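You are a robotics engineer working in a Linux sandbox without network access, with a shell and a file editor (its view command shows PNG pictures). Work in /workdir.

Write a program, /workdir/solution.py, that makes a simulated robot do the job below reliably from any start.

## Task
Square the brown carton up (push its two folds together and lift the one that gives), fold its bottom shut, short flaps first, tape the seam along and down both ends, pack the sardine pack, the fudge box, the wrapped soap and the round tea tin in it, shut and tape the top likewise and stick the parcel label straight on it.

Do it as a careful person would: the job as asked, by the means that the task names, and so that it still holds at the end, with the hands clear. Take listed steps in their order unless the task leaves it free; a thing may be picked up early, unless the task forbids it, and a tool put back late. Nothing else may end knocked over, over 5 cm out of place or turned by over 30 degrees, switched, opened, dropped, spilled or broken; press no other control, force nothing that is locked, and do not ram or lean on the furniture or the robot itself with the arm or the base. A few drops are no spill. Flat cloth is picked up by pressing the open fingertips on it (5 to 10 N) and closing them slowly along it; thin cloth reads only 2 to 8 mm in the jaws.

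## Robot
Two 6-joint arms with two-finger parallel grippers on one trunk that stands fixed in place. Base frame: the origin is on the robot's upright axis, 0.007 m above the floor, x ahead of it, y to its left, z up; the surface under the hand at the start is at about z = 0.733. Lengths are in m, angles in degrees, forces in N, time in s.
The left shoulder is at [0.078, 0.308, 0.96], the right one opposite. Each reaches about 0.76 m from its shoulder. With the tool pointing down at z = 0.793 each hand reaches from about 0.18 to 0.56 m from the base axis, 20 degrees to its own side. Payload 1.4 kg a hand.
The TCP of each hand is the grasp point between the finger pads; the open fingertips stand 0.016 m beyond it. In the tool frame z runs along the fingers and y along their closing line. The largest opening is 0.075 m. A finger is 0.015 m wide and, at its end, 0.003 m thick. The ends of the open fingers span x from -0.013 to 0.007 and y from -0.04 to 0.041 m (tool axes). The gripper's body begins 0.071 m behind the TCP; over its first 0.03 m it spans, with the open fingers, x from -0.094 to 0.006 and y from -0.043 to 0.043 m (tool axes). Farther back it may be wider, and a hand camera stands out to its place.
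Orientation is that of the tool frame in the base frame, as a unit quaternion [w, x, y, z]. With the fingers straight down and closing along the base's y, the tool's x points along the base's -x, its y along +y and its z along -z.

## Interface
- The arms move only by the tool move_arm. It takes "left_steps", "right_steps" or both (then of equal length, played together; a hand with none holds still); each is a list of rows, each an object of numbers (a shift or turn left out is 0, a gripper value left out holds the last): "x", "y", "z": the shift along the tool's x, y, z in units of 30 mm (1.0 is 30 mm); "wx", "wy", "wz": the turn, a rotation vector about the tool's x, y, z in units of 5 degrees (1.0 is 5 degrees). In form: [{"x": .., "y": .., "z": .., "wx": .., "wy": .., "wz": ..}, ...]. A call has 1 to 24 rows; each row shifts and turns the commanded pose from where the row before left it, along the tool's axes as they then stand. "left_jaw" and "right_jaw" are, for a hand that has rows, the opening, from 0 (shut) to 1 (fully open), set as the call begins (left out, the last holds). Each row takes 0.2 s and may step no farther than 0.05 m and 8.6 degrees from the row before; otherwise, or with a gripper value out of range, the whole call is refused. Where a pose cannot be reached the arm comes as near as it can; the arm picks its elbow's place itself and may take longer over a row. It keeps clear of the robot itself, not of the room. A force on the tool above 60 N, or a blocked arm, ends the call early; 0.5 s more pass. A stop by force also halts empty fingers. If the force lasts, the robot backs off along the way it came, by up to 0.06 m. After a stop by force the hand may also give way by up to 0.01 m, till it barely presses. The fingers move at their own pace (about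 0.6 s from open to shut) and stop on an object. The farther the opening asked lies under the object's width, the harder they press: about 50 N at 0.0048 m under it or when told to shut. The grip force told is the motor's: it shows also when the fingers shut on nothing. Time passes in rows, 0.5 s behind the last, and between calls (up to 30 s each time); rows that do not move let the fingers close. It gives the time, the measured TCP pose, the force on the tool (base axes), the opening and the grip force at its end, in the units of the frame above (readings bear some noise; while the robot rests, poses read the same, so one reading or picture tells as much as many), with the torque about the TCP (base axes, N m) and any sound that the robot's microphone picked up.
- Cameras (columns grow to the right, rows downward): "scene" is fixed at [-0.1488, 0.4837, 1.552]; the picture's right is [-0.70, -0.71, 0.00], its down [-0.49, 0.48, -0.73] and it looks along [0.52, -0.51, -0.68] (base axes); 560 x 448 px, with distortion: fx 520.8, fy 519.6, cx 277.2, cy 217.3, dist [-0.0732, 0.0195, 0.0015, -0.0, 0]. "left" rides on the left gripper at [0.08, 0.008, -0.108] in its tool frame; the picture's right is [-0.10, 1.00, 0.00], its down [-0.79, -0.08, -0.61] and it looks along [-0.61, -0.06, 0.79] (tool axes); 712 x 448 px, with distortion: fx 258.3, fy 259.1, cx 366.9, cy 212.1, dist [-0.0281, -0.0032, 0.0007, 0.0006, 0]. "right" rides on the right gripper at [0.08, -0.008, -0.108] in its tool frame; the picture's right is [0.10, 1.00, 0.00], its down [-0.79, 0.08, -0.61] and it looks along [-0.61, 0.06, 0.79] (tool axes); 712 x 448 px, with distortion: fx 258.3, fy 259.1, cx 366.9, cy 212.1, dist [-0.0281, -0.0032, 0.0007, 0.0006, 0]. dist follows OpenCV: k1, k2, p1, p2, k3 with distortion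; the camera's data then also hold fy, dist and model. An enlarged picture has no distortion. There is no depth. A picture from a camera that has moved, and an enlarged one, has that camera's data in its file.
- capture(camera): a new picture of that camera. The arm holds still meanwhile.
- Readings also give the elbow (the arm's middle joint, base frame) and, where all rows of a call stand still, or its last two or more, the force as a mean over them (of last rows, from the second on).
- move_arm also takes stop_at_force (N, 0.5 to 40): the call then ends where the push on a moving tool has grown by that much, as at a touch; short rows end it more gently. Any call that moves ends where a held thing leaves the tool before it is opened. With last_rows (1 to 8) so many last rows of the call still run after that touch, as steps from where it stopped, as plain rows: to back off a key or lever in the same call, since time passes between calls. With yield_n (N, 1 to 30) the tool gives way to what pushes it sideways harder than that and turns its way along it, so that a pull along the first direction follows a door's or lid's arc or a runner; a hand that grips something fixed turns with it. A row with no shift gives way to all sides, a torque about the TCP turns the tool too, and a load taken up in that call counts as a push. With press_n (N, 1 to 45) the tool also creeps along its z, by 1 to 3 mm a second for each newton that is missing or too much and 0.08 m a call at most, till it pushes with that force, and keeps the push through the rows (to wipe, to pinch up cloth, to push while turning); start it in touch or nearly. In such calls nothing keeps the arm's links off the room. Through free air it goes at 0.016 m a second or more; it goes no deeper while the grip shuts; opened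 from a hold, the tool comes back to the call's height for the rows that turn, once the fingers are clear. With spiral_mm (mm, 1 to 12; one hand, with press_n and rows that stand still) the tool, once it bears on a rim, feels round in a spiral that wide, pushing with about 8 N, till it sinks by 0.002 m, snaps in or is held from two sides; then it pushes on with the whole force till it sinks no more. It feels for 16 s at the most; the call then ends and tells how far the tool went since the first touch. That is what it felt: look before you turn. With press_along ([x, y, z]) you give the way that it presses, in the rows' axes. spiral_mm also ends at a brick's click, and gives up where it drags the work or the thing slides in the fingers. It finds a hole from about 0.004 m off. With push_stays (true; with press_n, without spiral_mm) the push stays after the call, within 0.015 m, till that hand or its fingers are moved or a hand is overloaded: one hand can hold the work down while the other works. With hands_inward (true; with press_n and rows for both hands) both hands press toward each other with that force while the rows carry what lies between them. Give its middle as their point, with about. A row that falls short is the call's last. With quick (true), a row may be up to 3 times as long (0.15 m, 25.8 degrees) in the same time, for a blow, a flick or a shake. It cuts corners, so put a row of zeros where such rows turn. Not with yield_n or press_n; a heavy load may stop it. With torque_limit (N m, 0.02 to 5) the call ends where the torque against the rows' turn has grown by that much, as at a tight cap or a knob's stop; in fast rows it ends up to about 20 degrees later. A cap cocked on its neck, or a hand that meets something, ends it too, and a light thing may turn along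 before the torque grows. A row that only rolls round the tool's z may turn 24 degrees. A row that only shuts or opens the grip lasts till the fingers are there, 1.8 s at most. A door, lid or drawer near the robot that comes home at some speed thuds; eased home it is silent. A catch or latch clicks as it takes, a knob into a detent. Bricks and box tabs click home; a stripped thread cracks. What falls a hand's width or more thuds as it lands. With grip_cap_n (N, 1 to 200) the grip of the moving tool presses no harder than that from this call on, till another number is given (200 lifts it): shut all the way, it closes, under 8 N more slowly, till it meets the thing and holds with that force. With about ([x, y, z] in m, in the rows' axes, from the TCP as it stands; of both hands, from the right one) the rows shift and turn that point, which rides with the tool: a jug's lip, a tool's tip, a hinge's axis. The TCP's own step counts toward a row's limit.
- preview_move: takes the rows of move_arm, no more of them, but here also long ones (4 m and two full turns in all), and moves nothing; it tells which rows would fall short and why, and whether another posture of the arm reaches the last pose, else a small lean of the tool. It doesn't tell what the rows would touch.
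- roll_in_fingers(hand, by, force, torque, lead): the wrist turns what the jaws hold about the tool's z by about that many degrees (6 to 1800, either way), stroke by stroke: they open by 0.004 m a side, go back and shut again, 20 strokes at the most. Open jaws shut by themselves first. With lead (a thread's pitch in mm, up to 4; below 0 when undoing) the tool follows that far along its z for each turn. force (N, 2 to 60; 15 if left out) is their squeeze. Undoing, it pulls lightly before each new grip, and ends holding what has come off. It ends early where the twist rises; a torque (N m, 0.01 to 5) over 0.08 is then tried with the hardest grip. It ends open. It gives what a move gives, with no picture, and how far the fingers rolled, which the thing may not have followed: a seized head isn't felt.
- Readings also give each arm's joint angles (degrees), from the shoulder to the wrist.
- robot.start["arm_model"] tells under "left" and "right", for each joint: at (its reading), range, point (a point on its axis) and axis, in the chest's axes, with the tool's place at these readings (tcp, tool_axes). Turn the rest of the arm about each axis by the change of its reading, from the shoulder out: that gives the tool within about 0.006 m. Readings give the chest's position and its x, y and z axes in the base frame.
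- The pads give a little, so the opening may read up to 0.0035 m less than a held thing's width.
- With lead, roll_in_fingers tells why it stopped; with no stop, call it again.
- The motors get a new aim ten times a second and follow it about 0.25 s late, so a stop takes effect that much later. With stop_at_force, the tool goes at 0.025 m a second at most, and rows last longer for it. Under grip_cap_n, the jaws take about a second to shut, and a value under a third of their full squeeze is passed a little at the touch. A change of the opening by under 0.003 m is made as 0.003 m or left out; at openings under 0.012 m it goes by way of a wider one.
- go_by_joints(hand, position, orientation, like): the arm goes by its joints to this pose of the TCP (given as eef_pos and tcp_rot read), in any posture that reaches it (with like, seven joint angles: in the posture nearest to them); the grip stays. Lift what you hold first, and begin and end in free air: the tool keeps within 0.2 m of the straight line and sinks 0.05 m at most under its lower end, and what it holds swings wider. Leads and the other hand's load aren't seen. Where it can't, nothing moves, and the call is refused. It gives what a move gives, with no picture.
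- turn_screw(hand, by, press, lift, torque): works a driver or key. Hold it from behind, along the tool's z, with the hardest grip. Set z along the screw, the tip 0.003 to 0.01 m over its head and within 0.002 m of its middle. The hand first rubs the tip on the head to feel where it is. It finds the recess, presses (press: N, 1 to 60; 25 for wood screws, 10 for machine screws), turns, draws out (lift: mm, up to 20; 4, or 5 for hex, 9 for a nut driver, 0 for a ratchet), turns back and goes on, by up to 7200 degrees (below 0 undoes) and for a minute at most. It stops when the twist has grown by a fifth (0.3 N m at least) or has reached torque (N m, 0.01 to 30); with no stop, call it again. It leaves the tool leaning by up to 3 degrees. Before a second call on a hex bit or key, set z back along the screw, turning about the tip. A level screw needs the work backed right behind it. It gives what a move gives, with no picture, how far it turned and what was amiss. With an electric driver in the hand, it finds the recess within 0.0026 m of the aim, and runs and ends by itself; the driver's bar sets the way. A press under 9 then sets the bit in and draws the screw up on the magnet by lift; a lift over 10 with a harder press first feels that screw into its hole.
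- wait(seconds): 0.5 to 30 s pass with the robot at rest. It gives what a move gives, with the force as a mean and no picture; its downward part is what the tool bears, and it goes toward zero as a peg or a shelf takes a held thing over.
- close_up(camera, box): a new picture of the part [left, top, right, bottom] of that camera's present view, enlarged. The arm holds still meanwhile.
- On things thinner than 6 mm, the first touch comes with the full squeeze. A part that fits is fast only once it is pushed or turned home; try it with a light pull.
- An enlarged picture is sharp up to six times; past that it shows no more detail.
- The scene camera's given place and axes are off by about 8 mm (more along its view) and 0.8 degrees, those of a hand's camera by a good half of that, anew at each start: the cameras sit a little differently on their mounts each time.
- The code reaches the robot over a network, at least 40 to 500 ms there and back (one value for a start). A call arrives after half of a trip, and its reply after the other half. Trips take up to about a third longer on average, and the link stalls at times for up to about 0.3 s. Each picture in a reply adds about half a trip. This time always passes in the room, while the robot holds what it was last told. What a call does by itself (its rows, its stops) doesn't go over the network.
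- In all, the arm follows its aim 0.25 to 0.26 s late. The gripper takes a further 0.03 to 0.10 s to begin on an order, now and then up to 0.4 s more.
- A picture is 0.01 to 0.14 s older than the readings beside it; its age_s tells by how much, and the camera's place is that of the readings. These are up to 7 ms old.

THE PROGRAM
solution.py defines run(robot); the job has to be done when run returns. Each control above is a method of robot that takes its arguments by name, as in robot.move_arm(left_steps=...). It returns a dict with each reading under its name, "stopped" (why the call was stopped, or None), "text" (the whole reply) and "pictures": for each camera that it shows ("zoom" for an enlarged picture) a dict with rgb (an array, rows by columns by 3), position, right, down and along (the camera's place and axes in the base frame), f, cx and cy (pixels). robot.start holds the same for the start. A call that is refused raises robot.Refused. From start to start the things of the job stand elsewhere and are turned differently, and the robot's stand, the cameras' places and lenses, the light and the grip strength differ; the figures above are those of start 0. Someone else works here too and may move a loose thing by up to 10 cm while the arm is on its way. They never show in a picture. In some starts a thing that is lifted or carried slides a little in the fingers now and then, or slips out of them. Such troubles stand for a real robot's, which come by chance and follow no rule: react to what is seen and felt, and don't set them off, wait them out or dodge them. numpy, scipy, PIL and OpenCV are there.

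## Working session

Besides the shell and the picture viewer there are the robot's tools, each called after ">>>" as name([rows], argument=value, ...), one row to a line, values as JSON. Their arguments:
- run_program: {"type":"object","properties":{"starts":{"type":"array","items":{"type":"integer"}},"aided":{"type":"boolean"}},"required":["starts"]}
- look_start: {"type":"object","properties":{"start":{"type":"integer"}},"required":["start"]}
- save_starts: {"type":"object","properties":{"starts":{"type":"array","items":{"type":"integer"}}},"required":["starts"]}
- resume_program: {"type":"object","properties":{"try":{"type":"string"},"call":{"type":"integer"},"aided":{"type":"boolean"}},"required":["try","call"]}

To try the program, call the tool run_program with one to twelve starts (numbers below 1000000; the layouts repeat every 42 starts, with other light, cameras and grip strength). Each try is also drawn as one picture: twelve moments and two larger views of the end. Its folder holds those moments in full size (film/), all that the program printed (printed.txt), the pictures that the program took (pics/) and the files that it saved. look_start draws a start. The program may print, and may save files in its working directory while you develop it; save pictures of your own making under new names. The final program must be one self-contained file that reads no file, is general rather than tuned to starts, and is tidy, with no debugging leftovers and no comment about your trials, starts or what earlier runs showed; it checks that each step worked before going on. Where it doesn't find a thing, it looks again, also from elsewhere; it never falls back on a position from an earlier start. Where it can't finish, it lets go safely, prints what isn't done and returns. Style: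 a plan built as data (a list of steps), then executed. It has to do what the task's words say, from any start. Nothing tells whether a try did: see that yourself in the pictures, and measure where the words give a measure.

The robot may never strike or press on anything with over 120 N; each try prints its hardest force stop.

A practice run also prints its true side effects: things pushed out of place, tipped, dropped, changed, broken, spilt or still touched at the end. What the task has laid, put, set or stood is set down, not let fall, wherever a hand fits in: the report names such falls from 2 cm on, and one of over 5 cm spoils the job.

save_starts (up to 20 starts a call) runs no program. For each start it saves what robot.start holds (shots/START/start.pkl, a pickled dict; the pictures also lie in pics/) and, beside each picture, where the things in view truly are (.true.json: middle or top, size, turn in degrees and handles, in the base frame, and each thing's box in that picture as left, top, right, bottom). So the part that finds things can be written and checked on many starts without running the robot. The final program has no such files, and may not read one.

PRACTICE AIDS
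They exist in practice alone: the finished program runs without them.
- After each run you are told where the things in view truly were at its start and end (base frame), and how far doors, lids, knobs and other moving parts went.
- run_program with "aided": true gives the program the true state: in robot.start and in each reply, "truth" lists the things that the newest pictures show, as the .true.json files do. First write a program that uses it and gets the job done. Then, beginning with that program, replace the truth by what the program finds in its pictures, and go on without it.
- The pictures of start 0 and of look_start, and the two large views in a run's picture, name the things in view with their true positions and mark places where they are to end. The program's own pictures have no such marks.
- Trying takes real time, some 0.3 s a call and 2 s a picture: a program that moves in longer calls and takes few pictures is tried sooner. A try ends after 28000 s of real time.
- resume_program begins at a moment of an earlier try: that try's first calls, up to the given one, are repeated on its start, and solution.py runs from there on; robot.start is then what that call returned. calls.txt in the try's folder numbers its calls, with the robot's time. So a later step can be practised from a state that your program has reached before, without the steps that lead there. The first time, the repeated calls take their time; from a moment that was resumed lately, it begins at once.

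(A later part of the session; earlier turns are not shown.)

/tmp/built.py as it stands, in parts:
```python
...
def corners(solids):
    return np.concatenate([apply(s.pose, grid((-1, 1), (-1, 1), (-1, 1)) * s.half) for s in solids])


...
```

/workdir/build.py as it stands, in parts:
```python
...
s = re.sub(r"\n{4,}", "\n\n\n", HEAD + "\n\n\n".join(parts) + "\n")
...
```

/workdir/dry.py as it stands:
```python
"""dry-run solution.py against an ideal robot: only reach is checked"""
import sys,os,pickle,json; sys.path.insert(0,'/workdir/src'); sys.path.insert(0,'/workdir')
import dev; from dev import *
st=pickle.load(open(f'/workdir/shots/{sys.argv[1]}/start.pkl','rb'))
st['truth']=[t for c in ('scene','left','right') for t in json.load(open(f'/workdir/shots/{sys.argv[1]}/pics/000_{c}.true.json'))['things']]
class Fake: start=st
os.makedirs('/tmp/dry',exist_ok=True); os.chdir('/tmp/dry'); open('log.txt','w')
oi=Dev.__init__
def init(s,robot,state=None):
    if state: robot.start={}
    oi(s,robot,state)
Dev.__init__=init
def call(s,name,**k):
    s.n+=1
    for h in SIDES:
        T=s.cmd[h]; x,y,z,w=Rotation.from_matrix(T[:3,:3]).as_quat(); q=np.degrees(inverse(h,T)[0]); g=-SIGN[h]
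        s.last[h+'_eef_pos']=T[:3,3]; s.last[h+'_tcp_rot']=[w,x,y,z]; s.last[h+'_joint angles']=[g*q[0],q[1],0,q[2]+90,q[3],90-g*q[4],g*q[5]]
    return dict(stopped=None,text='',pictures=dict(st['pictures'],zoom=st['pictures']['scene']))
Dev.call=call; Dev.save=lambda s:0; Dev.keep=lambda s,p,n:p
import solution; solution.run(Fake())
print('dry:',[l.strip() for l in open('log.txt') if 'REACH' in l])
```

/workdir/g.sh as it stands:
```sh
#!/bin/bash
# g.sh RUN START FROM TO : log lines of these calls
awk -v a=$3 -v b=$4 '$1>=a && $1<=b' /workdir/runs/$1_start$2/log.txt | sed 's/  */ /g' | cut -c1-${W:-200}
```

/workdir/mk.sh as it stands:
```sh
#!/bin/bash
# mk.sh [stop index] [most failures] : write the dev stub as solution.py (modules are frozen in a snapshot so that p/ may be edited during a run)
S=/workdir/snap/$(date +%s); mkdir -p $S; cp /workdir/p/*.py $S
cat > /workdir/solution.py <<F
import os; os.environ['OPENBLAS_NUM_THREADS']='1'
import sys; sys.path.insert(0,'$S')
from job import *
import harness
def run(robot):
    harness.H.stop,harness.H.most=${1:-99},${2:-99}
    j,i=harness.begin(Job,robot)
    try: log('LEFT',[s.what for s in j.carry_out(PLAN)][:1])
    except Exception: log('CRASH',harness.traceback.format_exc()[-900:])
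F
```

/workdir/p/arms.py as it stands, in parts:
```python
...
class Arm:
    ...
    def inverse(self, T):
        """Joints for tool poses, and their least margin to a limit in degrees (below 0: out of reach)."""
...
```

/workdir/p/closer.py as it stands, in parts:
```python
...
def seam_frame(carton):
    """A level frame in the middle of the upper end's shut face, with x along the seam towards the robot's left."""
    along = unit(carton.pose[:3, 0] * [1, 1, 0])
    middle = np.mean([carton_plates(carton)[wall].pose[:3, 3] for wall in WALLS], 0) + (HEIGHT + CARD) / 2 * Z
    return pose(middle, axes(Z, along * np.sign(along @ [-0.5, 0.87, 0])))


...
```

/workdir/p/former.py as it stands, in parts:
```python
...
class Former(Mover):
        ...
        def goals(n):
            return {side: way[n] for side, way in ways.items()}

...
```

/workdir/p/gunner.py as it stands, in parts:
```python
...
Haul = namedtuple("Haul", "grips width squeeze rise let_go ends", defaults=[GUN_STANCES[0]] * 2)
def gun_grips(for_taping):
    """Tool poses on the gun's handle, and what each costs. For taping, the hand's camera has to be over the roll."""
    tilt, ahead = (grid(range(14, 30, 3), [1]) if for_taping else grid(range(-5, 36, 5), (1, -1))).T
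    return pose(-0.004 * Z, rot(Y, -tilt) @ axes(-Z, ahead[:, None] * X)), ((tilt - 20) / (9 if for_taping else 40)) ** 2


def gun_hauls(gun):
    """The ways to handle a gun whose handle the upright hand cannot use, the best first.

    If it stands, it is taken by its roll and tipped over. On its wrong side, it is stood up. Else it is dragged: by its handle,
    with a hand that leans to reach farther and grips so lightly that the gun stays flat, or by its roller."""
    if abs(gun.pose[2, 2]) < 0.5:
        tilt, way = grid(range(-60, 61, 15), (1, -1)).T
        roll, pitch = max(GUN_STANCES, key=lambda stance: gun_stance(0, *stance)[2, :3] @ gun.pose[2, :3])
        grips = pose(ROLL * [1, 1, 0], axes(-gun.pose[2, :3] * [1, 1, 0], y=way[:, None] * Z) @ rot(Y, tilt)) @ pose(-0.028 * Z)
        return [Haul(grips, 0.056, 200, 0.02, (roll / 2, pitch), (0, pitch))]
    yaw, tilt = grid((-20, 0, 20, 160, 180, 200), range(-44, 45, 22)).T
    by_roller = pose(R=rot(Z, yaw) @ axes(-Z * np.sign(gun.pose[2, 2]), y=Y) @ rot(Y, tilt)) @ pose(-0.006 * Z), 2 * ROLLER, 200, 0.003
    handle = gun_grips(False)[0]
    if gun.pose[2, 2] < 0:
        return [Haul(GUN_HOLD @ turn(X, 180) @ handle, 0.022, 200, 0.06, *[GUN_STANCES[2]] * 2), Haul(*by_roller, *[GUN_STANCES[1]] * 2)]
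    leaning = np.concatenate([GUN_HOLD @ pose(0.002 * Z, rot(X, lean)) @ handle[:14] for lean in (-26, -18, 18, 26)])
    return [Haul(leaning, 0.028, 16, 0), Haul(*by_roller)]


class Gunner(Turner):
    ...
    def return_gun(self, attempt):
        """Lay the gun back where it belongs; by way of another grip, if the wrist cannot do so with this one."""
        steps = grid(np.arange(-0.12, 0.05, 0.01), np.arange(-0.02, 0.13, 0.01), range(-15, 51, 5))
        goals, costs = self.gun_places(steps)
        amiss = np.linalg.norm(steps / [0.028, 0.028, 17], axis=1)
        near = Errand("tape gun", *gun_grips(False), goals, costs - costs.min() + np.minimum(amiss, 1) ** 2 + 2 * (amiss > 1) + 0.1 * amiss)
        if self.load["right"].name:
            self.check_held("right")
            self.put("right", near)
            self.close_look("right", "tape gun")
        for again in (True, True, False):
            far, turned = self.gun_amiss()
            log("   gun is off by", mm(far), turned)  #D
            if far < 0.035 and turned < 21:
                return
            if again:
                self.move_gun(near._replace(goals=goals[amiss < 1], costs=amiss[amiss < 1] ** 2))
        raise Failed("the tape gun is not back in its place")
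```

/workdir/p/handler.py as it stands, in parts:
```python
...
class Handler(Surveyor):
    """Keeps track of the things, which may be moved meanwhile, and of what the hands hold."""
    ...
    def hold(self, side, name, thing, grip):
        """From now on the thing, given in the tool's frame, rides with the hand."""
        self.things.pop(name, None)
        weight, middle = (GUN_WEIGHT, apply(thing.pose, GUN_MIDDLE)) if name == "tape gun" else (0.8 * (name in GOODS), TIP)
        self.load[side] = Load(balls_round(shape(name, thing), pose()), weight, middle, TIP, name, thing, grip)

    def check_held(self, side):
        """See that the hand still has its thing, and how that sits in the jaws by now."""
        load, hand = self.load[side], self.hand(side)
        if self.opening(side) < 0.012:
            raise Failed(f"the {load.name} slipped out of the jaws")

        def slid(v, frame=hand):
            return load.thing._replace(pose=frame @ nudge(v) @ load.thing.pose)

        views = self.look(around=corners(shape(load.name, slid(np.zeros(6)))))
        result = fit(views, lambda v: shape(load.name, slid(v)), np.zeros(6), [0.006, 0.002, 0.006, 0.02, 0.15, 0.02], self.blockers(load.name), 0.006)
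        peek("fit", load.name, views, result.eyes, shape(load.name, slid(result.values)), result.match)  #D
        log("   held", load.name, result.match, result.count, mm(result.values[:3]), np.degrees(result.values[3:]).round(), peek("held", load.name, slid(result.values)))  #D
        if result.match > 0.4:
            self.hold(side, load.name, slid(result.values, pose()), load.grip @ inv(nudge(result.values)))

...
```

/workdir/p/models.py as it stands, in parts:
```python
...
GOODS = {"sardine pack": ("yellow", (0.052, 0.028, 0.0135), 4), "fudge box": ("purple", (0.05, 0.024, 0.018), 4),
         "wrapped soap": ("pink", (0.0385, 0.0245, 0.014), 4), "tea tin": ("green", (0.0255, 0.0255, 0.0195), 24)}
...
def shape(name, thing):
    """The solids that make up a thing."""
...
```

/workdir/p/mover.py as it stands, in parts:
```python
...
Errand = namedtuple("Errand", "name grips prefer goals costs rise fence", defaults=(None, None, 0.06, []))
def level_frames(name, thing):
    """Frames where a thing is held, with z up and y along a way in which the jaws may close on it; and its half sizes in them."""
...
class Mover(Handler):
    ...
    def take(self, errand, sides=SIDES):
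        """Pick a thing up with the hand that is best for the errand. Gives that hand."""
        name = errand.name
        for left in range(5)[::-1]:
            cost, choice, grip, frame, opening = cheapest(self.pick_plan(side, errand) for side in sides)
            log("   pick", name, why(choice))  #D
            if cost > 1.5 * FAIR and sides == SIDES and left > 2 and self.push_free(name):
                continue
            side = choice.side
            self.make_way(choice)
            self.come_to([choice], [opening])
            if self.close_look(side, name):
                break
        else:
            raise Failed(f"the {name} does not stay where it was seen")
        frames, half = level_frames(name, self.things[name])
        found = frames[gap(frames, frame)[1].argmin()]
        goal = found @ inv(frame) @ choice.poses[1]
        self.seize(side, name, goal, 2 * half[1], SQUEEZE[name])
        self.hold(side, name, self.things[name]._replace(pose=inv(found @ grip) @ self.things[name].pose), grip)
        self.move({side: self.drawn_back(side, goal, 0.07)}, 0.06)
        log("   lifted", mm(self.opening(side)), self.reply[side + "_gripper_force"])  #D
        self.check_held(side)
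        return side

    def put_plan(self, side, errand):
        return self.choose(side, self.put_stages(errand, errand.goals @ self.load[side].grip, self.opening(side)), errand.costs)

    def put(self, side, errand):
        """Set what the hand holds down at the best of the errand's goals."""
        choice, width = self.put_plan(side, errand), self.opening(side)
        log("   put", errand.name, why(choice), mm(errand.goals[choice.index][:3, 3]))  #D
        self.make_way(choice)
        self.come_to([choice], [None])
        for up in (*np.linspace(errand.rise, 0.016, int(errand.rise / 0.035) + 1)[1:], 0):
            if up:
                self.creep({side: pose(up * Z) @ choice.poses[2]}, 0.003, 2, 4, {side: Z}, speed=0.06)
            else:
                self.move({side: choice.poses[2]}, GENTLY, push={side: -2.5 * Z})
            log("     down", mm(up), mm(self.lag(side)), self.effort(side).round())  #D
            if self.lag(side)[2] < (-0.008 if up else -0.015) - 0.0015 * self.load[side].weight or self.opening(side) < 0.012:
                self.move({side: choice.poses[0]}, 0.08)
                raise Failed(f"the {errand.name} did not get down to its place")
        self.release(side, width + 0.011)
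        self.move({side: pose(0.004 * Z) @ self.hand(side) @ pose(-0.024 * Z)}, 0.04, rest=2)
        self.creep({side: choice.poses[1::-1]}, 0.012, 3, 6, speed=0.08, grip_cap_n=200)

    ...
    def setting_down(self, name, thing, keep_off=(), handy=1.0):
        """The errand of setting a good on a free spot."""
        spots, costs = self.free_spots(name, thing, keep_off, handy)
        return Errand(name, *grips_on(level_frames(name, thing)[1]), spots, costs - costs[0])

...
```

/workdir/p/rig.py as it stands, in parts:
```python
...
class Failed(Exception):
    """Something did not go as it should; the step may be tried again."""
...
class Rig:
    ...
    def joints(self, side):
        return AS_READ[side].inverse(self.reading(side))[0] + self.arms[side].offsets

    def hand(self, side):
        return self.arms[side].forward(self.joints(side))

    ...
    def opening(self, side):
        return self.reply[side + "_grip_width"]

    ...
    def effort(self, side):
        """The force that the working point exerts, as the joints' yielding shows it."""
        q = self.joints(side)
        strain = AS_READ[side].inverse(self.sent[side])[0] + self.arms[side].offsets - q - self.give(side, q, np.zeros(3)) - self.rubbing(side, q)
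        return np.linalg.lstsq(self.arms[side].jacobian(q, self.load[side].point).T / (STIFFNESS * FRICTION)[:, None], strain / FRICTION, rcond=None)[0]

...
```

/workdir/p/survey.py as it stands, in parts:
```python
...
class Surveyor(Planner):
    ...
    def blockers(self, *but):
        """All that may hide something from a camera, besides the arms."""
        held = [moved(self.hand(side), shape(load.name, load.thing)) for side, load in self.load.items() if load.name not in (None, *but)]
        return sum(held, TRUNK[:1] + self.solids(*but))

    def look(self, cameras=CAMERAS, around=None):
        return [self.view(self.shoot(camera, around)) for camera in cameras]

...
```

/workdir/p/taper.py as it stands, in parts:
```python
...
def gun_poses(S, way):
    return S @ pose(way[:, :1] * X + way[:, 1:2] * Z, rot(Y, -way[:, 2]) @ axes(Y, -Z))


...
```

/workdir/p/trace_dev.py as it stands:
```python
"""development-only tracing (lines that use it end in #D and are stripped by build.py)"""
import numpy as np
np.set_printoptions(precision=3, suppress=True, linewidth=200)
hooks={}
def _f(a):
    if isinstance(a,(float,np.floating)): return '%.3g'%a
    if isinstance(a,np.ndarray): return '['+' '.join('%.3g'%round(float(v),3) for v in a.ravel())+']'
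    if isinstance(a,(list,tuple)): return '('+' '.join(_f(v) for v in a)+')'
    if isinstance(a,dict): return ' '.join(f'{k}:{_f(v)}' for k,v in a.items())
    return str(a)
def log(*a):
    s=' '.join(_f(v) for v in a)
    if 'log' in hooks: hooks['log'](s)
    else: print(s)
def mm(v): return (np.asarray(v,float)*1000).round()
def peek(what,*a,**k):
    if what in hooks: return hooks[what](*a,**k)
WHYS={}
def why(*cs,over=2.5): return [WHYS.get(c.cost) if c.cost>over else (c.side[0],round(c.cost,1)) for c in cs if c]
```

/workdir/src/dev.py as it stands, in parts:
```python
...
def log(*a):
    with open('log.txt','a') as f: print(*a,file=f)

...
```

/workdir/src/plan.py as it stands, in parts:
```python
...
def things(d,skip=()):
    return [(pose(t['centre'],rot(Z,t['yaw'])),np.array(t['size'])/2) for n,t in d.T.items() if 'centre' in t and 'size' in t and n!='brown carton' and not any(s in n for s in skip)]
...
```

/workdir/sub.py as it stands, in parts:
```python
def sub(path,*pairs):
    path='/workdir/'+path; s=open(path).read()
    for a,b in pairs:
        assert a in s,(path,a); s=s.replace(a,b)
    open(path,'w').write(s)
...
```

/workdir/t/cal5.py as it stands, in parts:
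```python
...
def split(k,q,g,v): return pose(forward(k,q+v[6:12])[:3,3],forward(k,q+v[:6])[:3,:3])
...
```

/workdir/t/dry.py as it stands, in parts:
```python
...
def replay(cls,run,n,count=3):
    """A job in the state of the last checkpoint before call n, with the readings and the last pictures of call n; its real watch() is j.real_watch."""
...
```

```bash
cd /workdir; cat > t/lat.py <<'E'
import sys,glob,re,numpy as np
for f in sorted(sum([glob.glob(f'/workdir/runs/{r}_start*/log.txt') for r in sys.argv[1:]],[])):
    rows=[]; out=[]
    for l in open(f):
        m=re.match(r'\d+\s+roll \[(\S+) (\S+)\] \[(\S+) (\S+) (\S+)\] \[(\S+) (\S+) (\S+)\]',l)
        if m: rows.append([float(x) for x in m.groups()])
        elif ('STEP' in l or 'FAILED' in l) and rows:
            a=np.array(rows); a=a[a[:,1]==13]; rows=[]
            if len(a): out.append('y %3d..%2d F %3d..%2d%s'%(a[:,3].min(),a[:,3].max(),a[:,6].min(),a[:,6].max(),' FAIL' if 'FAILED' in l else ''))
    print(f.split('/')[-2],' | '.join(out))
E
python3 t/lat.py 131 133 134
```

```text
131_start101 y  -4.. 2 F  -2.. 1 | y  -4.. 3 F  -1.. 2
131_start102 y  -4.. 2 F  -2.. 2 | y  -5.. 1 F  -1.. 5
131_start103 y  -4.. 1 F   0.. 2 | y  -4.. 3 F   0.. 2
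131_start114 y  -4.. 1 F  -2.. 1 | y  -4.. 3 F  -1.. 2
131_start120 y  -3.. 2 F  -2.. 0 | y  -6.. 3 F  -2.. 0
131_start150 
131_start152 y  -5.. 1 F  -1.. 1 | y  -3.. 2 F  -1.. 2
131_start57 y  -2.. 2 F  -3.. 1 | y  -3.. 2 F  -1.. 0
131_start71 y  -2.. 2 F  -1.. 2 | y  -4.. 1 F  -1.. 2
131_start89 y  -3.. 1 F  -2.. 2 | y  -2.. 1 F  -1.. 2
131_start90 y  -4.. 4 F  -1.. 2 | y  -4.. 3 F  -2.. 1
131_start98 y  -4.. 1 F  -1.. 2 | y  -2.. 1 F  -2.. 2
133_start212 
133_start213 y  -3.. 4 F  -1.. 2 | y  -2.. 2 F  -1.. 3
133_start217 y  -3.. 2 F  -1.. 1 | y  -3.. 4 F  -3.. 1
133_start219 y  -3.. 7 F  -1.. 2 FAIL | y  -2.. 2 F  -1.. 1 | y  -2.. 2 F  -4.. 1
133_start220 y  -3.. 2 F  -2.. 1 | y  -4.. 4 F  -3.. 3
133_start221 y  -3.. 5 F  -2.. 3 | y  -4.. 1 F  -1.. 2
133_start223 y  -2.. 1 F  -1.. 1 | y  -2.. 2 F  -2.. 2
133_start226 y  -2.. 0 F  -1.. 1 | y  -4.. 2 F  -1.. 2
133_start230 y  -4.. 1 F  -2.. 2 | y  -4.. 2 F  -2.. 3
133_start232 y  -1.. 2 F  -1.. 1 | y  -2.. 2 F  -3.. 1
133_start234 y  -5.. 1 F  -2.. 4
133_start241 y  -4.. 2 F  -1.. 2 | y  -3.. 1 F  -1.. 6
134_start214 y  -3.. 1 F  -1.. 1 | y  -4.. 2 F  -2.. 0
134_start218 
134_start222 y  -2.. 2 F  -2.. 2 | y  -6.. 4 F  -1.. 1
134_start231 y  -3.. 2 F  -4.. 2 | y  -3.. 2 F  -2.. 3
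134_start233 y  -3.. 2 F   0.. 2 | y  -7.. 1 F   1.. 4
134_start235 y  -3.. 3 F  -1.. 2 | y  -6.. 3 F   0.. 3
134_start237 y  -1.. 3 F  -1.. 1 | y  -2.. 3 F  -3.. 0
134_start238 y  -4.. 1 F   0.. 4 | y  -2.. 2 F  -2.. 3
134_start254 y  -4.. 2 F  -2.. 2 | y  -2.. 2 F  -1.. 2
134_start272 y  -2.. 3 F  -2.. 3 | y  -4.. 4 F  -1.. 5
134_start276 y -18.. 1 F   2..15 FAIL | y -18.. 1 F   2..17 FAIL | y -19.. 1 F   1..12 FAIL | y -18.. 4 F   1..13 FAIL | y -12.. 1 F   1..10 FAIL
134_start318 y  -4.. 2 F  -3.. 3
```

```bash
cd /workdir/t; cat > s10.py <<'E'
from dry import *
from job import *
for r,n in (('134_start276',903),('134_start318',879),('134_start233',0)):
    if not n: n=int([l.split()[0] for l in open(f'../runs/{r}/log.txt') if ' second' in l][0])
    j=replay(Job,r,n); print(r,'offs',np.degrees(j.arms['right'].offsets).round(1),'q',np.degrees(j.joints('right')).round(),'fric',np.degrees(j.friction['right']).round(1),'bias',np.degrees(j.bias['right']).round(1))
    S=seam_frame(j.true); print(' hand y axis in S',(j.hand('right')[:3,1]@S[:3,:3]).round(3))
    g=GUN_HOLD@gun_grips(True)[0][2]
    print(np.degrees(j.arms['right'].inverse(gun_poses(S,TAPE_WAY[8:12])@g)[0]).round())
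E
OPENBLAS_NUM_THREADS=1 python3 s10.py
```

```text
134_start276 offs [ 0.1  0.6 -0.2 -0.4 -0.7 -5.1] q [-26. -20.  24.  33.  56. -19.] fric [0.7 0.3 0.3 1.1 0.5 1.7] bias [0. 0. 0. 0. 0. 0.]
 hand y axis in S [0.977 0.027 0.212]
[[-38.   6.  -1.  46.  64. -32.]
 [-27. -20.  25.  33.  56. -16.]
 [ 62. -41.  36.  29. -39. -10.]
 [ 74. -34.  35.  28. -51.  -8.]]
134_start318 offs [ 0.   0.3 -0.1 -0.2 -0.6 -5.2] q [-26. -21.  25.  34.  53. -15.] fric [0.8 0.7 0.8 1.  0.8 1.4] bias [0. 0. 0. 0. 0. 0.]
 hand y axis in S [0.963 0.001 0.269]
[[-39.   4.   2.  44.  64. -30.]
 [-27. -22.  27.  32.  55. -14.]
 [ 63. -39.  36.  28. -41.  -9.]
 [ 74. -32.  34.  28. -53.  -7.]]
134_start233 offs [-0.2  0.5  0.1 -1.9  0.3 -3.1] q [-9.  0. 15.  8. 49. -0.] fric [0.4 1.  0.7 1.1 1.2 0.8] bias [0. 0. 0. 0. 0. 0.]
 hand y axis in S [ 0.96  -0.042  0.276]
[[-20.  29. -30.  41.  59. -19.]
 [-10.   4.   6.  23.  51.  -9.]
 [ 44. -25.  31.  14. -11. -22.]
 [ 55. -24.  32.  12. -23. -23.]]
```

```bash
cd /workdir; grep -B9 -A12 "FAILED" runs/134_start231/log.txt | cut -c1-230; echo; W=200 ./g.sh 134 318 1027 1125 | grep -v "seen carton"; echo; grep -B12 -A2 "FAILED" runs/134_start254/log.txt | cut -c1-230
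```

```text
840   seen fudge box 0.89/0.89 46 [400 -255 26] 118 ERR [4 -1 5] 1.2 [0.01]
840 STEP 15 pack | sim 1376 wall 1840 cpu 267
843   seen wrapped soap 0.58/0.59 103 [311 66 13] 81 ERR [-20 -1 3] -2.1 [-0.04]
843   seen feeder 0.58/0.58 214 [425 20 73] 1 ERR [-19 -5 2] -1.4 []
846   seen carton 0.73/0.73 406 [408 -222 50] yaw 117 roll -1 pitch 0 c 90 top [-0 1 -1 1] bot [90 90 90 90] ERR [-2 -2 1] -0.1 [-0 -0 2 -1 0 0 -0 0 -0]
849    pack wrapped soap 1.69
849    pick wrapped soap ((r 1.7))
856   seen wrapped soap 0.73/0.73 123 [333 68 13] 82 ERR [2 1 3] -1.3 [-0.04]
856    pick wrapped soap ((right 14.1 margin 64 lack [0 1.7] q [56 26 21 12 6 -26]))
857 FAILED pack the right hand lacks reach or room (pack:85 take:117 come_to:182)
860     at failure TRUE [410 -219 49] yaw 118 roll 0 pitch 0 c 90 top [0 -0 -0 1] bot [90 90 90 90]
871   seen carton 0.80/0.80 550 [410 -221 51] yaw 117 roll -1 pitch 0 c 89 top [-1 0 -2 1] bot [90 90 90 90] ERR [0 -1 2] -0.3 [-1 -1 1 -2 0 0 -0 0 -0]
874   seen feeder 0.68/0.68 81 [442 24 74] 2 ERR [-2 -1 2] 0 []
877   seen carton 0.80/0.80 563 [409 -220 51] yaw 117 roll -1 pitch 0 c 89 top [-1 1 -2 1] bot [90 90 90 90] ERR [-0 -1 2] -0.3 [-1 -1 1 -2 0 0 -0 0 -0]
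879   seen wrapped soap 0.01/0.07 65 [391 -243 21] 61 ERR [60 -310 12] -22 [-0.04]
879   seen sardine pack 0.83/0.83 82 [468 -233 21] 117 ERR [3 1 5] 0.5 [-0]
879   seen fudge box 0.90/0.90 46 [398 -252 25] 117 ERR [2 2 5] 0.5 [0.01]
885   seen wrapped soap 0.74/0.74 156 [332 67 14] 83 ERR [1 -0 4] -0.1 [-0.03]
885   seen wrapped soap 0.74/0.74 156 [332 67 14] 83 ERR [1 0 4] 0.3 [-0.03]
885    pack wrapped soap 2.51
885    pick wrapped soap ((right 3.24 margin 65 lack [0 0.5] q [56 26 19 20 4 -28]))
890   seen wrapped soap 0.79/0.79 115 [333 68 14] 83 ERR [2 1 4] -0.2 [-0.03]

1027 STEP 13 turn_over | sim 1574 wall 2198 cpu 387
1036 pack sardine pack 0.0412
1036 pick sardine pack ((r 0))
1041 seen sardine pack 0.23/0.46 66 [379 86 14] 75 ERR [1 5 4] -0.7 [-0.02]
1044 seen sardine pack 0.60/0.62 64 [375 82 13] 77 ERR [-3 1 4] 0.6 [-0.03]
1044 seen sardine pack 0.60/0.62 64 [375 82 13] 77 ERR [-3 1 4] 0.6 [-0.03]
1044 pick sardine pack ((r 0))
1050 seen sardine pack 0.21/0.46 65 [380 87 14] 75 ERR [2 6 4] -1 [-0.02]
1053 seen sardine pack 0.62/0.62 61 [375 81 13] 77 ERR [-3 0 4] 0.7 [-0.03]
1053 seen sardine pack 0.62/0.62 61 [374 82 13] 77 ERR [-4 1 4] 0.7 [-0.03]
1053 pick sardine pack ((r 0))
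1059 seen sardine pack 0.20/0.45 65 [380 87 14] 75 ERR [2 6 4] -0.9 [-0.02]
1062 seen sardine pack 0.61/0.62 62 [375 81 13] 77 ERR [-3 0 4] 0.6 [-0.03]
1062 seen sardine pack 0.61/0.62 61 [375 81 13] 77 ERR [-3 0 4] 0.6 [-0.03]
1062 pick sardine pack ((r 0))
1068 seen sardine pack 0.20/0.45 67 [380 87 14] 76 ERR [2 6 4] -0.4 [-0.02]
1071 seen sardine pack 0.62/0.62 62 [375 81 13] 77 ERR [-3 0 4] 0.7 [-0.03]
1071 seen sardine pack 0.62/0.62 62 [375 81 13] 77 ERR [-3 -0 4] 0.7 [-0.03]
1071 pick sardine pack ((r 0))
1077 seen sardine pack 0.21/0.45 68 [379 86 14] 75 ERR [1 5 4] -0.6 [-0.02]
1080 seen sardine pack 0.61/0.62 66 [375 82 13] 77 ERR [-3 1 4] 0.8 [-0.03]
1080 seen sardine pack 0.61/0.62 66 [374 82 13] 77 ERR [-4 1 4] 0.8 [-0.03]
1080 FAILED pack the sardine pack does not stay where it was seen (pack:85 take:121)
1083 at failure TRUE [320 -269 50] yaw 111 roll 0 pitch 0 c 90 top [1 1 -0 0] bot [90 90 90 90]
1102 seen sardine pack 0.00/0.02 87 [323 -238 21] 58 ERR [-55 -319 11] -18.1 [-0.03]
1108 seen sardine pack 0.65/0.66 87 [376 78 13] 76 ERR [-2 -3 4] -0.2 [-0.03]
1108 seen sardine pack 0.65/0.66 87 [375 78 13] 76 ERR [-3 -3 4] -0.2 [-0.03]
1108 pack sardine pack 0.226
1108 pick sardine pack ((r 0.2))
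1114 seen sardine pack 0.36/0.49 72 [378 85 14] 76 ERR [0 4 4] -0.2 [-0.02]
1119 gripped sardine pack 54 53 6.4
1120 lifted 54 6.4
1123 held sardine pack 0.587 76 [-1 0 -3] [-0 3 -0] (ERR [-0 6 5])

291     (8 1.97 283 (([109 -7 4] [0 -1 -1]) ([-144 13 140] [2 2 -4]))) TRUE [338 -310 89] yaw 75 roll 90 pitch 0 c 89 top [0 0 -0 0] bot [0 0 -2 0]
292     (9 1.5 256 (([110 -7 4] [0 -1 -1]) ([-114 10 138] [2 2 -2]))) TRUE [339 -311 89] yaw 76 roll 90 pitch 1 c 101 top [0 0 -0 0] bot [0 0 -2 0]
301   seen carton 0.80/0.80 320 [339 -312 91] yaw 76 roll 90 pitch 0 c 43 top [1 2 4 -3] bot [0 -2 -1 -1] ERR [-1 -2 3] 0.4 [-1 1 2 4 -3 0 -3 1 -2]
301    astride ((l 0.1) (r 0.8))
308   seen carton 0.78/0.78 154 [339 -311 91] yaw 76 roll 90 pitch 0 c 43 top [0 0 4 -3] bot [0 -1 -1 -1] ERR [-1 -1 3] -0.1 [-1 0 0 4 -3 0 -1 0 -1]
310    table felt (([1 -2 0] [0 -0 -3]))
316     (75 (([-1 -1 1] [-0 -0 -0]) ([3 10 6] [1 2 -1]))) TRUE [343 -309 89] yaw 75 roll 90 pitch 0 c 70 top [0 0 -0 1] bot [0 0 -1 1]
318     (90 (([-1 -2 1] [-0 -0 -0]) ([2 7 3] [2 2 -3]))) TRUE [342 -310 89] yaw 74 roll 90 pitch 0 c 88 top [0 0 -0 1] bot [0 0 -1 1]
320     (103 (([-1 -1 1] [-0 -0 -0]) ([2 4 2] [1 1 -2]))) TRUE [341 -310 89] yaw 74 roll 90 pitch 0 c 102 top [0 0 -0 1] bot [0 0 -1 1]
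323     (95 (([-1 -1 1] [-0 -0 -1]) ([2 4 4] [1 1 -3]))) TRUE [341 -310 88] yaw 74 roll 90 pitch 0 c 96 top [0 0 -0 1] bot [0 0 -1 1]
324     (held (([-1 -1 1] [-0 -0 -1]) ([2 2 4] [0 1 -3]))) TRUE [341 -310 88] yaw 74 roll 90 pitch 0 c 95 top [0 0 -0 1] bot [0 0 -1 1]
329   seen carton 0.81/0.81 289 [371 -225 89] yaw 71 roll 90 pitch 0 c 61 top [-1 -1 1 -2] bot [3 -1 -2 -0] ERR [1 -0 2] -0.2 [-1 -1 -1 1 -3 3 -1 -1 -1]
329 FAILED open_up the walls did not stay upright (open_up:422 raise_walls:293)
332     at failure TRUE [370 -225 88] yaw 71 roll 90 pitch 0 c 62 top [0 0 -0 1] bot [0 0 -1 1]
344   seen carton 0.80/0.80 328 [370 -224 92] yaw 71 roll 90 pitch 0 c 43 top [1 -0 -0 -2] bot [3 -1 -1 1] ERR [0 1 4] 0.1 [-1 1 -0 0 -3 3 -1 1 1]
--
1134    gripped tea tin 48 47 9
1135    lifted 48 8.9
1138    held tea tin 0.895 20 [1 -0 -6] [0 2 -0] (ERR [-1 3 9])
1143    held tea tin 0.78 29 [1 1 1] [0 0 -0] (ERR [0 -2 3])
1146   seen carton 0.77/0.77 382 [418 -224 49] yaw 119 roll 0 pitch 0 c 89 top [1 -2 -1 -0] bot [90 90 90 90] ERR [-2 3 -3] -0.3 [-1 0 -1 -1 -1 0 -0 0 0]
1146    put tea tin ((r 1.4)) [396 -220 768]
1150      down 178 [0 -0 6] [-0 0 2]
1151      down 146 [1 1 4] [0 0 1]
1153      down 113 [-4 -2 3] [0 -0 1]
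1154      down 81 [2 1 5] [0 0 1]
1156      down 48 [-8 2 -8] [1 1 -6]
1158      down 16 [-20 -4 -32] [4 1 -20]
1159 FAILED pack the tea tin did not get down to its place (pack:94 put:149)
1162     at failure TRUE [437 -223 52] yaw 120 roll 0 pitch 0 c 90 top [1 -1 -0 1] bot [90 90 90 90]
1174   seen carton 0.82/0.82 403 [435 -222 52] yaw 120 roll 0 pitch 0 c 89 top [1 -2 -2 0] bot [90 90 90 90] ERR [-1 0 -0] -0.5 [-1 -0 -1 -2 -1 0 -0 0 0]
```

```bash
cd /workdir; cat p/packer.py
```

```text
from taper import *

# ---------------------------------------------------------------- packing

# How high the floor inside the carton lies. Where the goods go, in their order: how far towards an end, and how far away from the robot.
FLOOR, BERTHS = 0.0075, ((0.057, 0.044), (0.057, 0.046), (0.052, -0.016), (0.022, -0.016))

# The tint that the card gives to the light in there.
LIGHT_INSIDE = np.float32([0.08, 0.13])


class Packer(Taper):
    """Lays the goods side by side in the carton."""

    def watch_packed(self, free=SIDES):
        """Look at the carton. What is packed has gone with it."""
        carton = self.watch(free=free)
        self.things.update({name: thing._replace(pose=carton.pose @ thing.pose) for name, thing in self.packed.items()})
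        return carton

    def look_inside(self, name):
        """Look down into the carton: note where the packed goods lie by now, and the named one if it shows there."""
        floor = ground(self.carton.pose, self.table + FLOOR)
        poses = viewpoints("right", floor[:3, 3], (0.36, 0.4), (80, 88))
        self.go("right", self.choose("right", [Stage(poses, OPEN, self.solids(), other=self.joints("left"))], stay=0.3).poses[0], OPEN)
        views, area = self.look(["right"]), np.repeat(floor[:2, 3], 2) + [-0.12, 0.12, -0.12, 0.12]
        views[0].tones[..., :2] -= LIGHT_INSIDE
        for good in {*self.packed, name}:
            ways = [way._replace(form=self.things[good].form) for way in stances(good, self.table + FLOOR)]
            seen = search(good, views, ways, area, shape("carton", self.carton), lift=0.003, form=[0.02])
            peek("seen", self, good, views, seen)  #D
            if seen.score > SEEN and (np.abs(apply(inv(floor), seen.thing.pose[:3, 3])[:2]) < [LENGTH / 2, WIDTH / 2]).all():
                self.note_packed(good, seen.thing)

    def note_packed(self, name, thing):
        self.things[name], self.packed[name] = thing, thing._replace(pose=inv(self.carton.pose) @ thing.pose)

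    def packing(self, name, half):
        """The errand of laying a good with these half sizes at the next berth, or else where there is room, or else on another good."""
        along, across = BERTHS[len(self.packed)]
        floor = ground(self.carton.pose, self.table + FLOOR) @ turn(Z, 180 * (self.carton.pose[0, 1] < 0))
        others = moved(inv(floor), [shape(other, self.things[other])[0] for other in self.packed])
        spots = grid(np.linspace(-0.063, 0.063, 19), (-0.023, -0.017, -0.011, 0.01, 0.028, 0.039, 0.045), [0])
        spots = np.vstack([spots] + [other.pose[:3, 3] * [1, 1, 2] for other in others])
        costs = np.minimum(((np.abs(spots[:, 0]) - along) / 0.016) ** 2 + ((spots[:, 1] - across) / 0.007) ** 2, 2.5) + 2 * (spots[:, 2] > 0)
        rim = corners([Solid(pose(0.01 * Z), half * [1, 1, 0], None, GOODS[name][2])])
        reach = spots[:, None] + np.vstack([rim, rim * [0.5, 1, 1] * (half[0] > 0.03), rim * [1, 0, 1], grid([0], (-1, 0, 1), [1]) * [0, half[1] + 0.004, 0.01]])
        for other in others:
            costs += (spots[:, 2] == 0) * 4 * np.maximum(0, 1 - distance(reach, other).min(1) / 0.007) ** 2
        lean = 8 + 270 * spots[:, 1]
        goals = floor @ pose(spots + np.outer(half[2] + half[1] * np.radians(lean), Z), rot(X, lean))[costs < costs.min() + 2]
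        fence = [Solid(plate.pose @ pose(0.03 * Y), plate.half + 0.03 * Y) for hinge, plate in carton_plates(self.carton).items() if "bottom" not in hinge]
        fence += [other._replace(half=other.half - 0.011) for other in moved(floor, others)]
        return Errand(name, *grips_on(half), np.r_[goals, goals @ turn(Z, 180)], np.tile(costs[costs < costs.min() + 2] - costs.min(), 2), HEIGHT + FLAP + 0.025, fence)

    def bring_near(self, name):
        """Set a good where the right hand can take it. If other goods fill that part of the table, one of them is moved first."""
        thing = self.things[name]
        offers = [(costs[0] + 6 * (other != name), spots[0], other) for other in GOODS if other not in self.packed
                  for spots, costs in [self.free_spots(name, thing, (), 5, other)]]
        spot, other = cheapest(offers)[1:]
        log("   offers", [(o[2], o[0]) for o in offers])  #D
        if other != name:
            self.shift_aside(other, [Solid(spot, level_frames(name, thing)[1])])
        self.shift_aside(name, handy=5)

    def pack(self, attempt, name):
        """Lay a good in the carton. One that is out of the right hand's reach is first brought nearer."""
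        self.watch_packed()
        self.spread(WALLS, "top", 10 if attempt else 16)
        if attempt:
            self.look_inside(name)
        if name in self.packed:
            return self.forget_packed()
        self.review()
        if attempt:
            self.things[name] = self.hunt(name)
        for most in (FAIR, FAIR + 1, np.inf):
            errand = self.packing(name, level_frames(name, self.things[name])[1])
            cost = self.pick_plan("right", errand)[0]
            log("   pack", name, cost)  #D
            if cost <= most:
                break
            self.bring_near(name)
        self.take(errand, ["right"])
        half = level_frames(name, self.load["right"].thing._replace(pose=self.load["right"].grip @ self.load["right"].thing.pose))[1]
        for _ in range(3):
            carton, choice = self.carton, self.put_plan("right", self.packing(name, half))
            self.make_way(choice)
            self.come_to([choice], [None])
            self.check_held("right")
            if gap(self.watch_packed(free=()).pose, carton.pose)[0] < 0.01:
                break
        self.put("right", self.packing(name, half))
        self.note_packed(name, self.things[name])
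        self.look_inside(name)
        self.forget_packed()

    def forget_packed(self):
        self.things = {name: thing for name, thing in self.things.items() if name not in self.packed}
```

```bash
cd /workdir; grep -h "  down [1-9]" runs/13[134]_start*/log.txt | tr -d '[]' | awk '$6<-3 || $9<-3 {print $3,$6,$9}' | sort -k2,2n | tr '\n' ';'; echo; grep -h " held \(tea\|sard\|fudge\|wrap\|tape\)" runs/13[134]_start*/log.txt | awk '$5<0.56 {print $3,$5,$6,$7,$8,$9,$14,$15,$16}' | sort | awk '{printf "%s | ", $0}' | cut -c1-3000; grep -n "def go\b" -A32 p/planner.py | cut -c1-190
```

```text
16 -32 -20;16 -17 -6;16 -16 -6;16 -15 -3;16 -15 -6;16 -15 -8;16 -15 -8;16 -14 -6;16 -14 -7;16 -12 -2;81 -12 -8;16 -11 -1;16 -10 -0;16 -9 -1;16 -9 -1;16 -9 -7;16 -8 -1;16 -8 -2;16 -8 -3;16 -8 -3;48 -8 -6;16 -7 -1;16 -7 -1;16 -7 -2;16 -7 -6;81 -7 -3;81 -7 -5;16 -6 -1;113 -5 -0;113 -5 3;146 -5 -0;146 -5 -2;16 -5 -1;16 -5 -1;16 -5 -1;16 -5 -1;16 -5 -2;16 -5 -2;16 -5 -2;16 -5 -3;16 -5 0;16 -5 1;178 -5 -0;48 -5 -2;113 -4 -0;113 -4 1;146 -4 -0;146 -4 3;16 -4 -0;16 -4 -1;16 -4 -1;16 -4 -2;16 -4 -2;16 -4 -2;16 -4 2;178 -4 -1;178 -4 0;178 -4 2;81 -4 1;113 2 -4;16 3 -4;16 3 -4;
tape 0.346 100 [-1 1 0] [8 -2 -1] | tape 0.421 112 [1 -0 2] [1 -2 1] | tape 0.45 155 [-2 -0 0] [-1 0 3] | tape 0.451 118 [1 -0 -1] [3 2 1] | tape 0.452 96 [0 0 0] [0 -1 1] | tape 0.454 164 [2 0 -0] [3 -1 -0] | tape 0.457 129 [-2 3 -2] [4 -2 -1] | tape 0.46 125 [6 -0 -2] [3 -2 -0] | tape 0.465 231 [-4 -0 5] [2 -3 -0] | tape 0.469 90 [-0 1 1] [4 -2 3] | tape 0.474 125 [0 1 -5] [7 -1 -3] | tape 0.474 137 [3 0 2] [5 2 3] | tape 0.479 129 [-1 -1 2] [4 -2 1] | tape 0.479 188 [0 -0 1] [2 -4 3] | tape 0.479 88 [-0 1 -0] [2 -0 1] | tape 0.481 96 [0 1 -3] [6 0 -1] | tape 0.482 144 [-0 1 -3] [4 -3 0] | tape 0.483 129 [0 0 -0]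 [3 -0 -1] | tape 0.484 125 [6 0 -2] [2 -1 -0] | tape 0.489 185 [3 -0 -1] [2 -2 2] | tape 0.491 115 [1 -0 -1] [5 -2 0] | tape 0.494 162 [0 0 1] [2 0 -1] | tape 0.495 168 [2 -1 1] [2 1 -1] | tape 0.497 132 [-2 1 -1] [-1 2 2] | tape 0.497 156 [1 -0 1] [6 -5 1] | tape 0.499 121 [3 -1 -3] [0 -4 -1] | tape 0.502 113 [2 -0 -2] [5 -5 2] | tape 0.505 186 [1 -0 -1] [3 -1 -1] | tape 0.506 159 [3 0 -1] [2 -1 -1] | tape 0.506 183 [3 0 -0] [3 -2 -2] | tape 0.507 140 [1 0 0] [0 -1 2] | tape 0.508 196 [1 0 4] [1 -2 2] | tape 0.509 121 [-3 -1 3] [3 -1 2] | tape 0.509 206 [1 -1 0] [3 -4 -1] | tape 0.51 166 [0 -1 -1] [3 -2 -3] | tape 0.51 171 [1 0 1] [4 -2 -1] | tape 0.513 113 [1 -1 -0] [2 -4 1] | tape 0.514 227 [-2 -0 1] [3 -3 0] | tape 0.515 195 [0 0 0] [0 -3 3] | tape 0.516 177 [0 -0 1] [4 -4 4] | tape 0.516 182 [3 -0 1] [3 -3 0] | tape 0.516 187 [2 0 2] [5 2 -1] | tape 0.517 173 [0 0 2] [3 -3 3] | tape 0.517 202 [2 -2 2] [2 -3 -2] | tape 0.519 159 [5 -1 -2] [3 -3 -3] | tape 0.519 211 [5 2 -2] [2 -7 2] | tape 0.52 173 [-0 -1 2] [4 -6 -0] | tape 0.52 181 [2 0 0] [2 -2 3] | tape 0.521 166 [0 -0 3] [0 -1 -0] | tape 0.521 192 [2 -0 3] [5 5 -3] | tape 0.522 122 [1 1 6] [3 -2 1] | tape 0.522 137 [-1 1 0] [5 -1 -1] | tape 0.522 181 [0 -0 0] [3 -4 -1] | tape 0.523 159 [5 -1 -1] [4 -3 -3] | tape 0.523 180 [1 -0 0] [2 -1 -3] | tape 0.524 128 [-1 1 0] [2 -4 1] | tape 0.525 116 [-2 1 1] [4 -1 1] | tape 0.525 150 [1 0 1] [3 1 2] | tape 0.526 169 [1 0 2] [3 -4 -1] | tape 0.527 177 [-0 0 0] [1 -2 -1] | tape 0.527 186 [1 0 -1] [1 -4 2] | tape 0.528 119 [1 0 1] [3 -1 -1] | tape 0.528 138 [-0 0 -2] [0 -6 3] | tape 0.53 135 [-0 -0 -4] [1 -3 3] | tape 0.53 198 [0 0 2] [5 3 -1] | tape 0.531 135 [0 1 -2] [4 -1 -1] | tape 0.531 136 [-0 2 -2] [3 -4 -0] | tape 0.531 166 [-1 -1 3] [4 -1 -2] | tape 0.531 205 [-4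 1 1] [7 -5 -3] | tape 0.532 160 [2 -1 1] [-1 -0 -2] | tape 0.532 176 [1 0 1] [2 -2 -0] | tape 0.533 170 [0 0 2] [5 4 -3] | tape 0.533 175 [2 -0 -0] [3 -4 -1] | tape 0.534 115 [-2 -1 1] [4 -0 -1] | tape 0.534 178 [-1 -1 1] [0 -4 -2] | tape 0.535 160 [1 -1 -1] [4 -2 -5] | tape 0.535 161 [-0 0 1] [1 -2 -0] | tape 0.535 181 [4 -1 -1] [-0 -4 3] | tape 0.537 111 [1 -0 -2] [-2 2 -2] | tape 0.537 115 [-0 0 1] [3 -3 2] | tape 0.537 159 [3 -0 4] [0 -1 -2] | tape 0.538 177 [4 1 -0] [2 -2 -1] | tape 0.538 189 [1 -2 1] [3 -3 -2] | tape 0.539 190 [2 -1 3] [3 1 -3] | tape 0.54 188 [-1
178:    def go(self, side, goal, opening=None, but=()):
179-        """Take a hand through free air to a pose."""
180-        widest = max(self.opening(side), opening or 0)
181-        stage = Stage(goal, widest, self.solids(*but), (), self.load[side].balls, self.joints(OTHER[side]))
182-        self.bias[side] = np.zeros(6)
183-        self.play({side: self.route(side, self.arms[side].inverse(goal)[0], stage)}, jaws=None if opening is None else {side: opening})
184-        if not self.load[side].weight:
185-            self.learn_friction(side)
186-
187-    def drawn_back(self, side, start, up):
188-        """A pose this much higher that the hand can go straight to. It may swing outwards to ease the wrist. A flap that it holds down is no hindrance."""
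189-        x, y, swing = grid(*[(-0.06, -0.03, 0, 0.03, 0.06)] * 2, (0, 0.15, 0.3)).T
190-        turns = expm(np.outer(swing, unit(np.cross(start[:3, 3] - SHOULDER[side], Z))))
191-        goals, balls = tip_at(apply(start, TIP) + np.c_[x, y, 0 * x + up], turns @ start[:3, :3]), np.vstack(hand_parts(self.opening(side))[:2])
192-        solids = [solid for solid in self.solids() if abs(solid.pose[2, 1]) < 0.6 or (distance(carry(start, balls), solid) - balls[:, 3]).min() > 0.006]
193-        stages = [Stage(blend(start, goals, share), self.opening(side), (), solids, self.load[side].balls, self.joints(OTHER[side])) for share in (0.3, 0.6, 1)]
194-        return self.choose(side, stages, 8 * np.hypot(x, y) + 4 * swing).poses[-1]
195-
196-    def nearness(self, side, Q, points):
197-        """How near the arm comes to the points, at one joint vector or many."""
198-        return KDTree(points).query(self.arms[side].balls(Q, HAND_ENDS)[0])[0].min(-1)
199-
200-    def lookout(self, side, target, far=0.42, aside=0.3, keep_off=None):
201-        """Take a hand out of the other's way, and away from any points given, to where its camera sees the target."""
202-        poses = viewpoints(side, target, far * np.array([0.7, 0.85, 1, 1.15, 1.3]), (35, 45, 55, 65, 75))
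203-        eyes = (poses @ MOUNT[side])[:, :3, 3] - target
204-        prefer = (30 * (np.linalg.norm(eyes, axis=1) - far) ** 2 + 4 * (unit(eyes)[:, 2] - 0.75) ** 2
205-                  + 60 * np.maximum(0, aside - SIGN[side] * (poses[:, 1, 3] - target[1])) ** 2
206-                  + 200 * np.maximum(0, self.table + 0.24 - poses[:, 2, 3]) ** 2 + 200 * np.maximum(0, 0.15 - poses[:, 0, 3]) ** 2
207-                  + (np.maximum(0, 0.05 - off_trunk(carry(poses, HAND_ENDS), 0.016).min(1)) / 0.02) ** 2)
208-        Q, margin = self.arms[side].inverse(poses)
209-        fair = margin > min(0, margin.max() - 5)
210-        poses, prefer = poses[fair], prefer[fair]
```

```bash
cd /workdir; cat > e1.py <<'E'
from sub import *
sub('p/handler.py',
("""        views = self.look(around=corners(shape(load.name, slid(np.zeros(6)))))
        result = fit(views, lambda v: shape(load.name, slid(v)), np.zeros(6), [0.006, 0.002, 0.006, 0.02, 0.15, 0.02], self.blockers(load.name), 0.006)
""","""        def fit_lower(by):
            guess = np.r_[-by * hand[2, :3] * [1, 0, 1], np.zeros(3)]
            return fit(views, lambda v: shape(load.name, slid(v)), guess, [0.006, 0.002, 0.006, 0.02, 0.15, 0.02], self.blockers(load.name), 0.006)

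        views = self.look(around=corners(shape(load.name, slid(np.zeros(6)))))
        result = fit_lower(0)
        if result.match < (0.6 if load.name in GOODS else 0.4):
            result = max([result, *map(fit_lower, (0.011, 0.022, 0.033))], key=lambda other: other.match + 0.15 * (other is result))
"""))
sub('p/mover.py',
("""        self.check_held(side)
        return side
""","""        self.check_held(side)
        if name in GOODS and gap(self.load[side].grip, grip)[0] > 0.017:
            self.put(side, Errand(*errand[:3], found[None], np.zeros(1), 0.04))
            raise Failed(f"the {name} slid in the jaws")
        return side
"""),
('''        """Set what the hand holds down at the best of the errand's goals."""''',
'''        """Set what the hand holds down at the best of the errand's goals. If it lands early on the open table time and again, it is let go there."""'''),
("""            if self.lag(side)[2] < (-0.008 if up else -0.015) - 0.0015 * self.load[side].weight or self.opening(side) < 0.012:
""","""            short = -self.lag(side)[2] - 0.0015 * self.load[side].weight + 0.003 * (self.effort(side)[2] < -4.5 and up > 0)
            if short > 0.008 and up < 0.02 and not errand.fence and len(self.mishaps) > 2:
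                break
            if short > (0.008 if up else 0.015) or self.opening(side) < 0.012:
"""))
sub('p/gunner.py',
("Haul(leaning, 0.028, 16, 0)","Haul(leaning, 0.033, 16, 0)"),
("if far < 0.035 and turned < 21:","if far < 0.035 + 0.002 * attempt and turned < 21 + min(3 * attempt, 6):"))
E
PYTHONPATH=. python3 e1.py; cd t; cat > s11.py <<'E'
from dry import *
from job import *
import trace_dev,handler
trace_dev.hooks['log']=lambda s:print(s[:200])
import harness
for n in (91,117,143):
    j=replay(Job,'134_start218',82); name='tea tin'; th=j.things[name]
    e=j.setting_down(name,th); j2=replay(Job,'134_start218',91)
    frames,half=level_frames(name,th); P=(frames[:,None]@e.grips).reshape(-1,4,4); k=gap(P,j2.hand('right'))[1].argmin(); grip=e.grips[k%len(e.grips)]
    j=replay(Job,'134_start218',n); j.hold('right',name,th._replace(pose=inv(P[k])@th.pose),grip)
    handler.Handler.check_held(j,'right'); print(gap(j.load['right'].grip,grip))
E
OPENBLAS_NUM_THREADS=1 python3 s11.py
```

```text
Traceback (most recent call last):
  File "/workdir/t/s11.py", line 7, in <module>
    j=replay(Job,'134_start218',82); name='tea tin'; th=j.things[name]
  File "/workdir/t/dry.py", line 38, in replay
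    d=pickle.load(open(f'/workdir/runs/{run}/shot{k:03d}.pkl','rb')); r=j.reply=d['last']; p=d['pic']
                  ~~~~^^^^^^^^^^^^^^^^^^^^^^^^^^^^^^^^^^^^^^^^^^^^^
FileNotFoundError: [Errno 2] No such file or directory: '/workdir/runs/134_start218/shot080.pkl'
```

```bash
cd /workdir/t; sed -i "s/'134_start218',82)/'134_start218',82,2)/" s11.py; OPENBLAS_NUM_THREADS=1 python3 s11.py
```

```text
   held tea tin 0.79 71 [16 3 17] [-0 3 0] None
(np.float64(0.023601689112641894), np.float64(3.318201443140504))
   held tea tin 0.74 38 [14 0 9] [-0 3 0] None
(np.float64(0.016801655420055288), np.float64(3.238977249210002))
   held tea tin 0.702 57 [13 1 11] [-0 4 -0] None
(np.float64(0.017473871040447463), np.float64(3.526544924080693))
```

```bash
cd /workdir; sed -i 's/grip, grip)\[0\] > 0.017/grip, grip)[0] > 0.014/' p/mover.py; cd t; OPENBLAS_NUM_THREADS=1 timeout 560 python3 smoke.py 2>&1 | tail -32 | cut -c1-330; cd ..; ./mk.sh 99 12
```

```text
clear_fold ok; lay_handy ok; open_up: the left hand lacks reach or room; square ok; crease_short ok; set_for_folding ok; fold_short ok; fold_long ok; set_for_taping ok; tape: the tape did not stick all along; return_gun ok; turn_over ok; 
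 pack CRASH ['pack:96', 'look_inside:27'] 'NoneType' object is not subscriptable
; take_label: the jaws shut on something thicker than the label; 
 lay_label CRASH ['lay_label:91', 'label_way:16'] 'NoneType' object has no attribute 'pose'
; 
 press_label CRASH ['press_label:124', 'refit:106', 'fit:167'] object of type 'NoneType' has no len()
; the jaws missed the tape gun; the jaws missed the tape gun; the jaws missed the tape gun; haul ok
```

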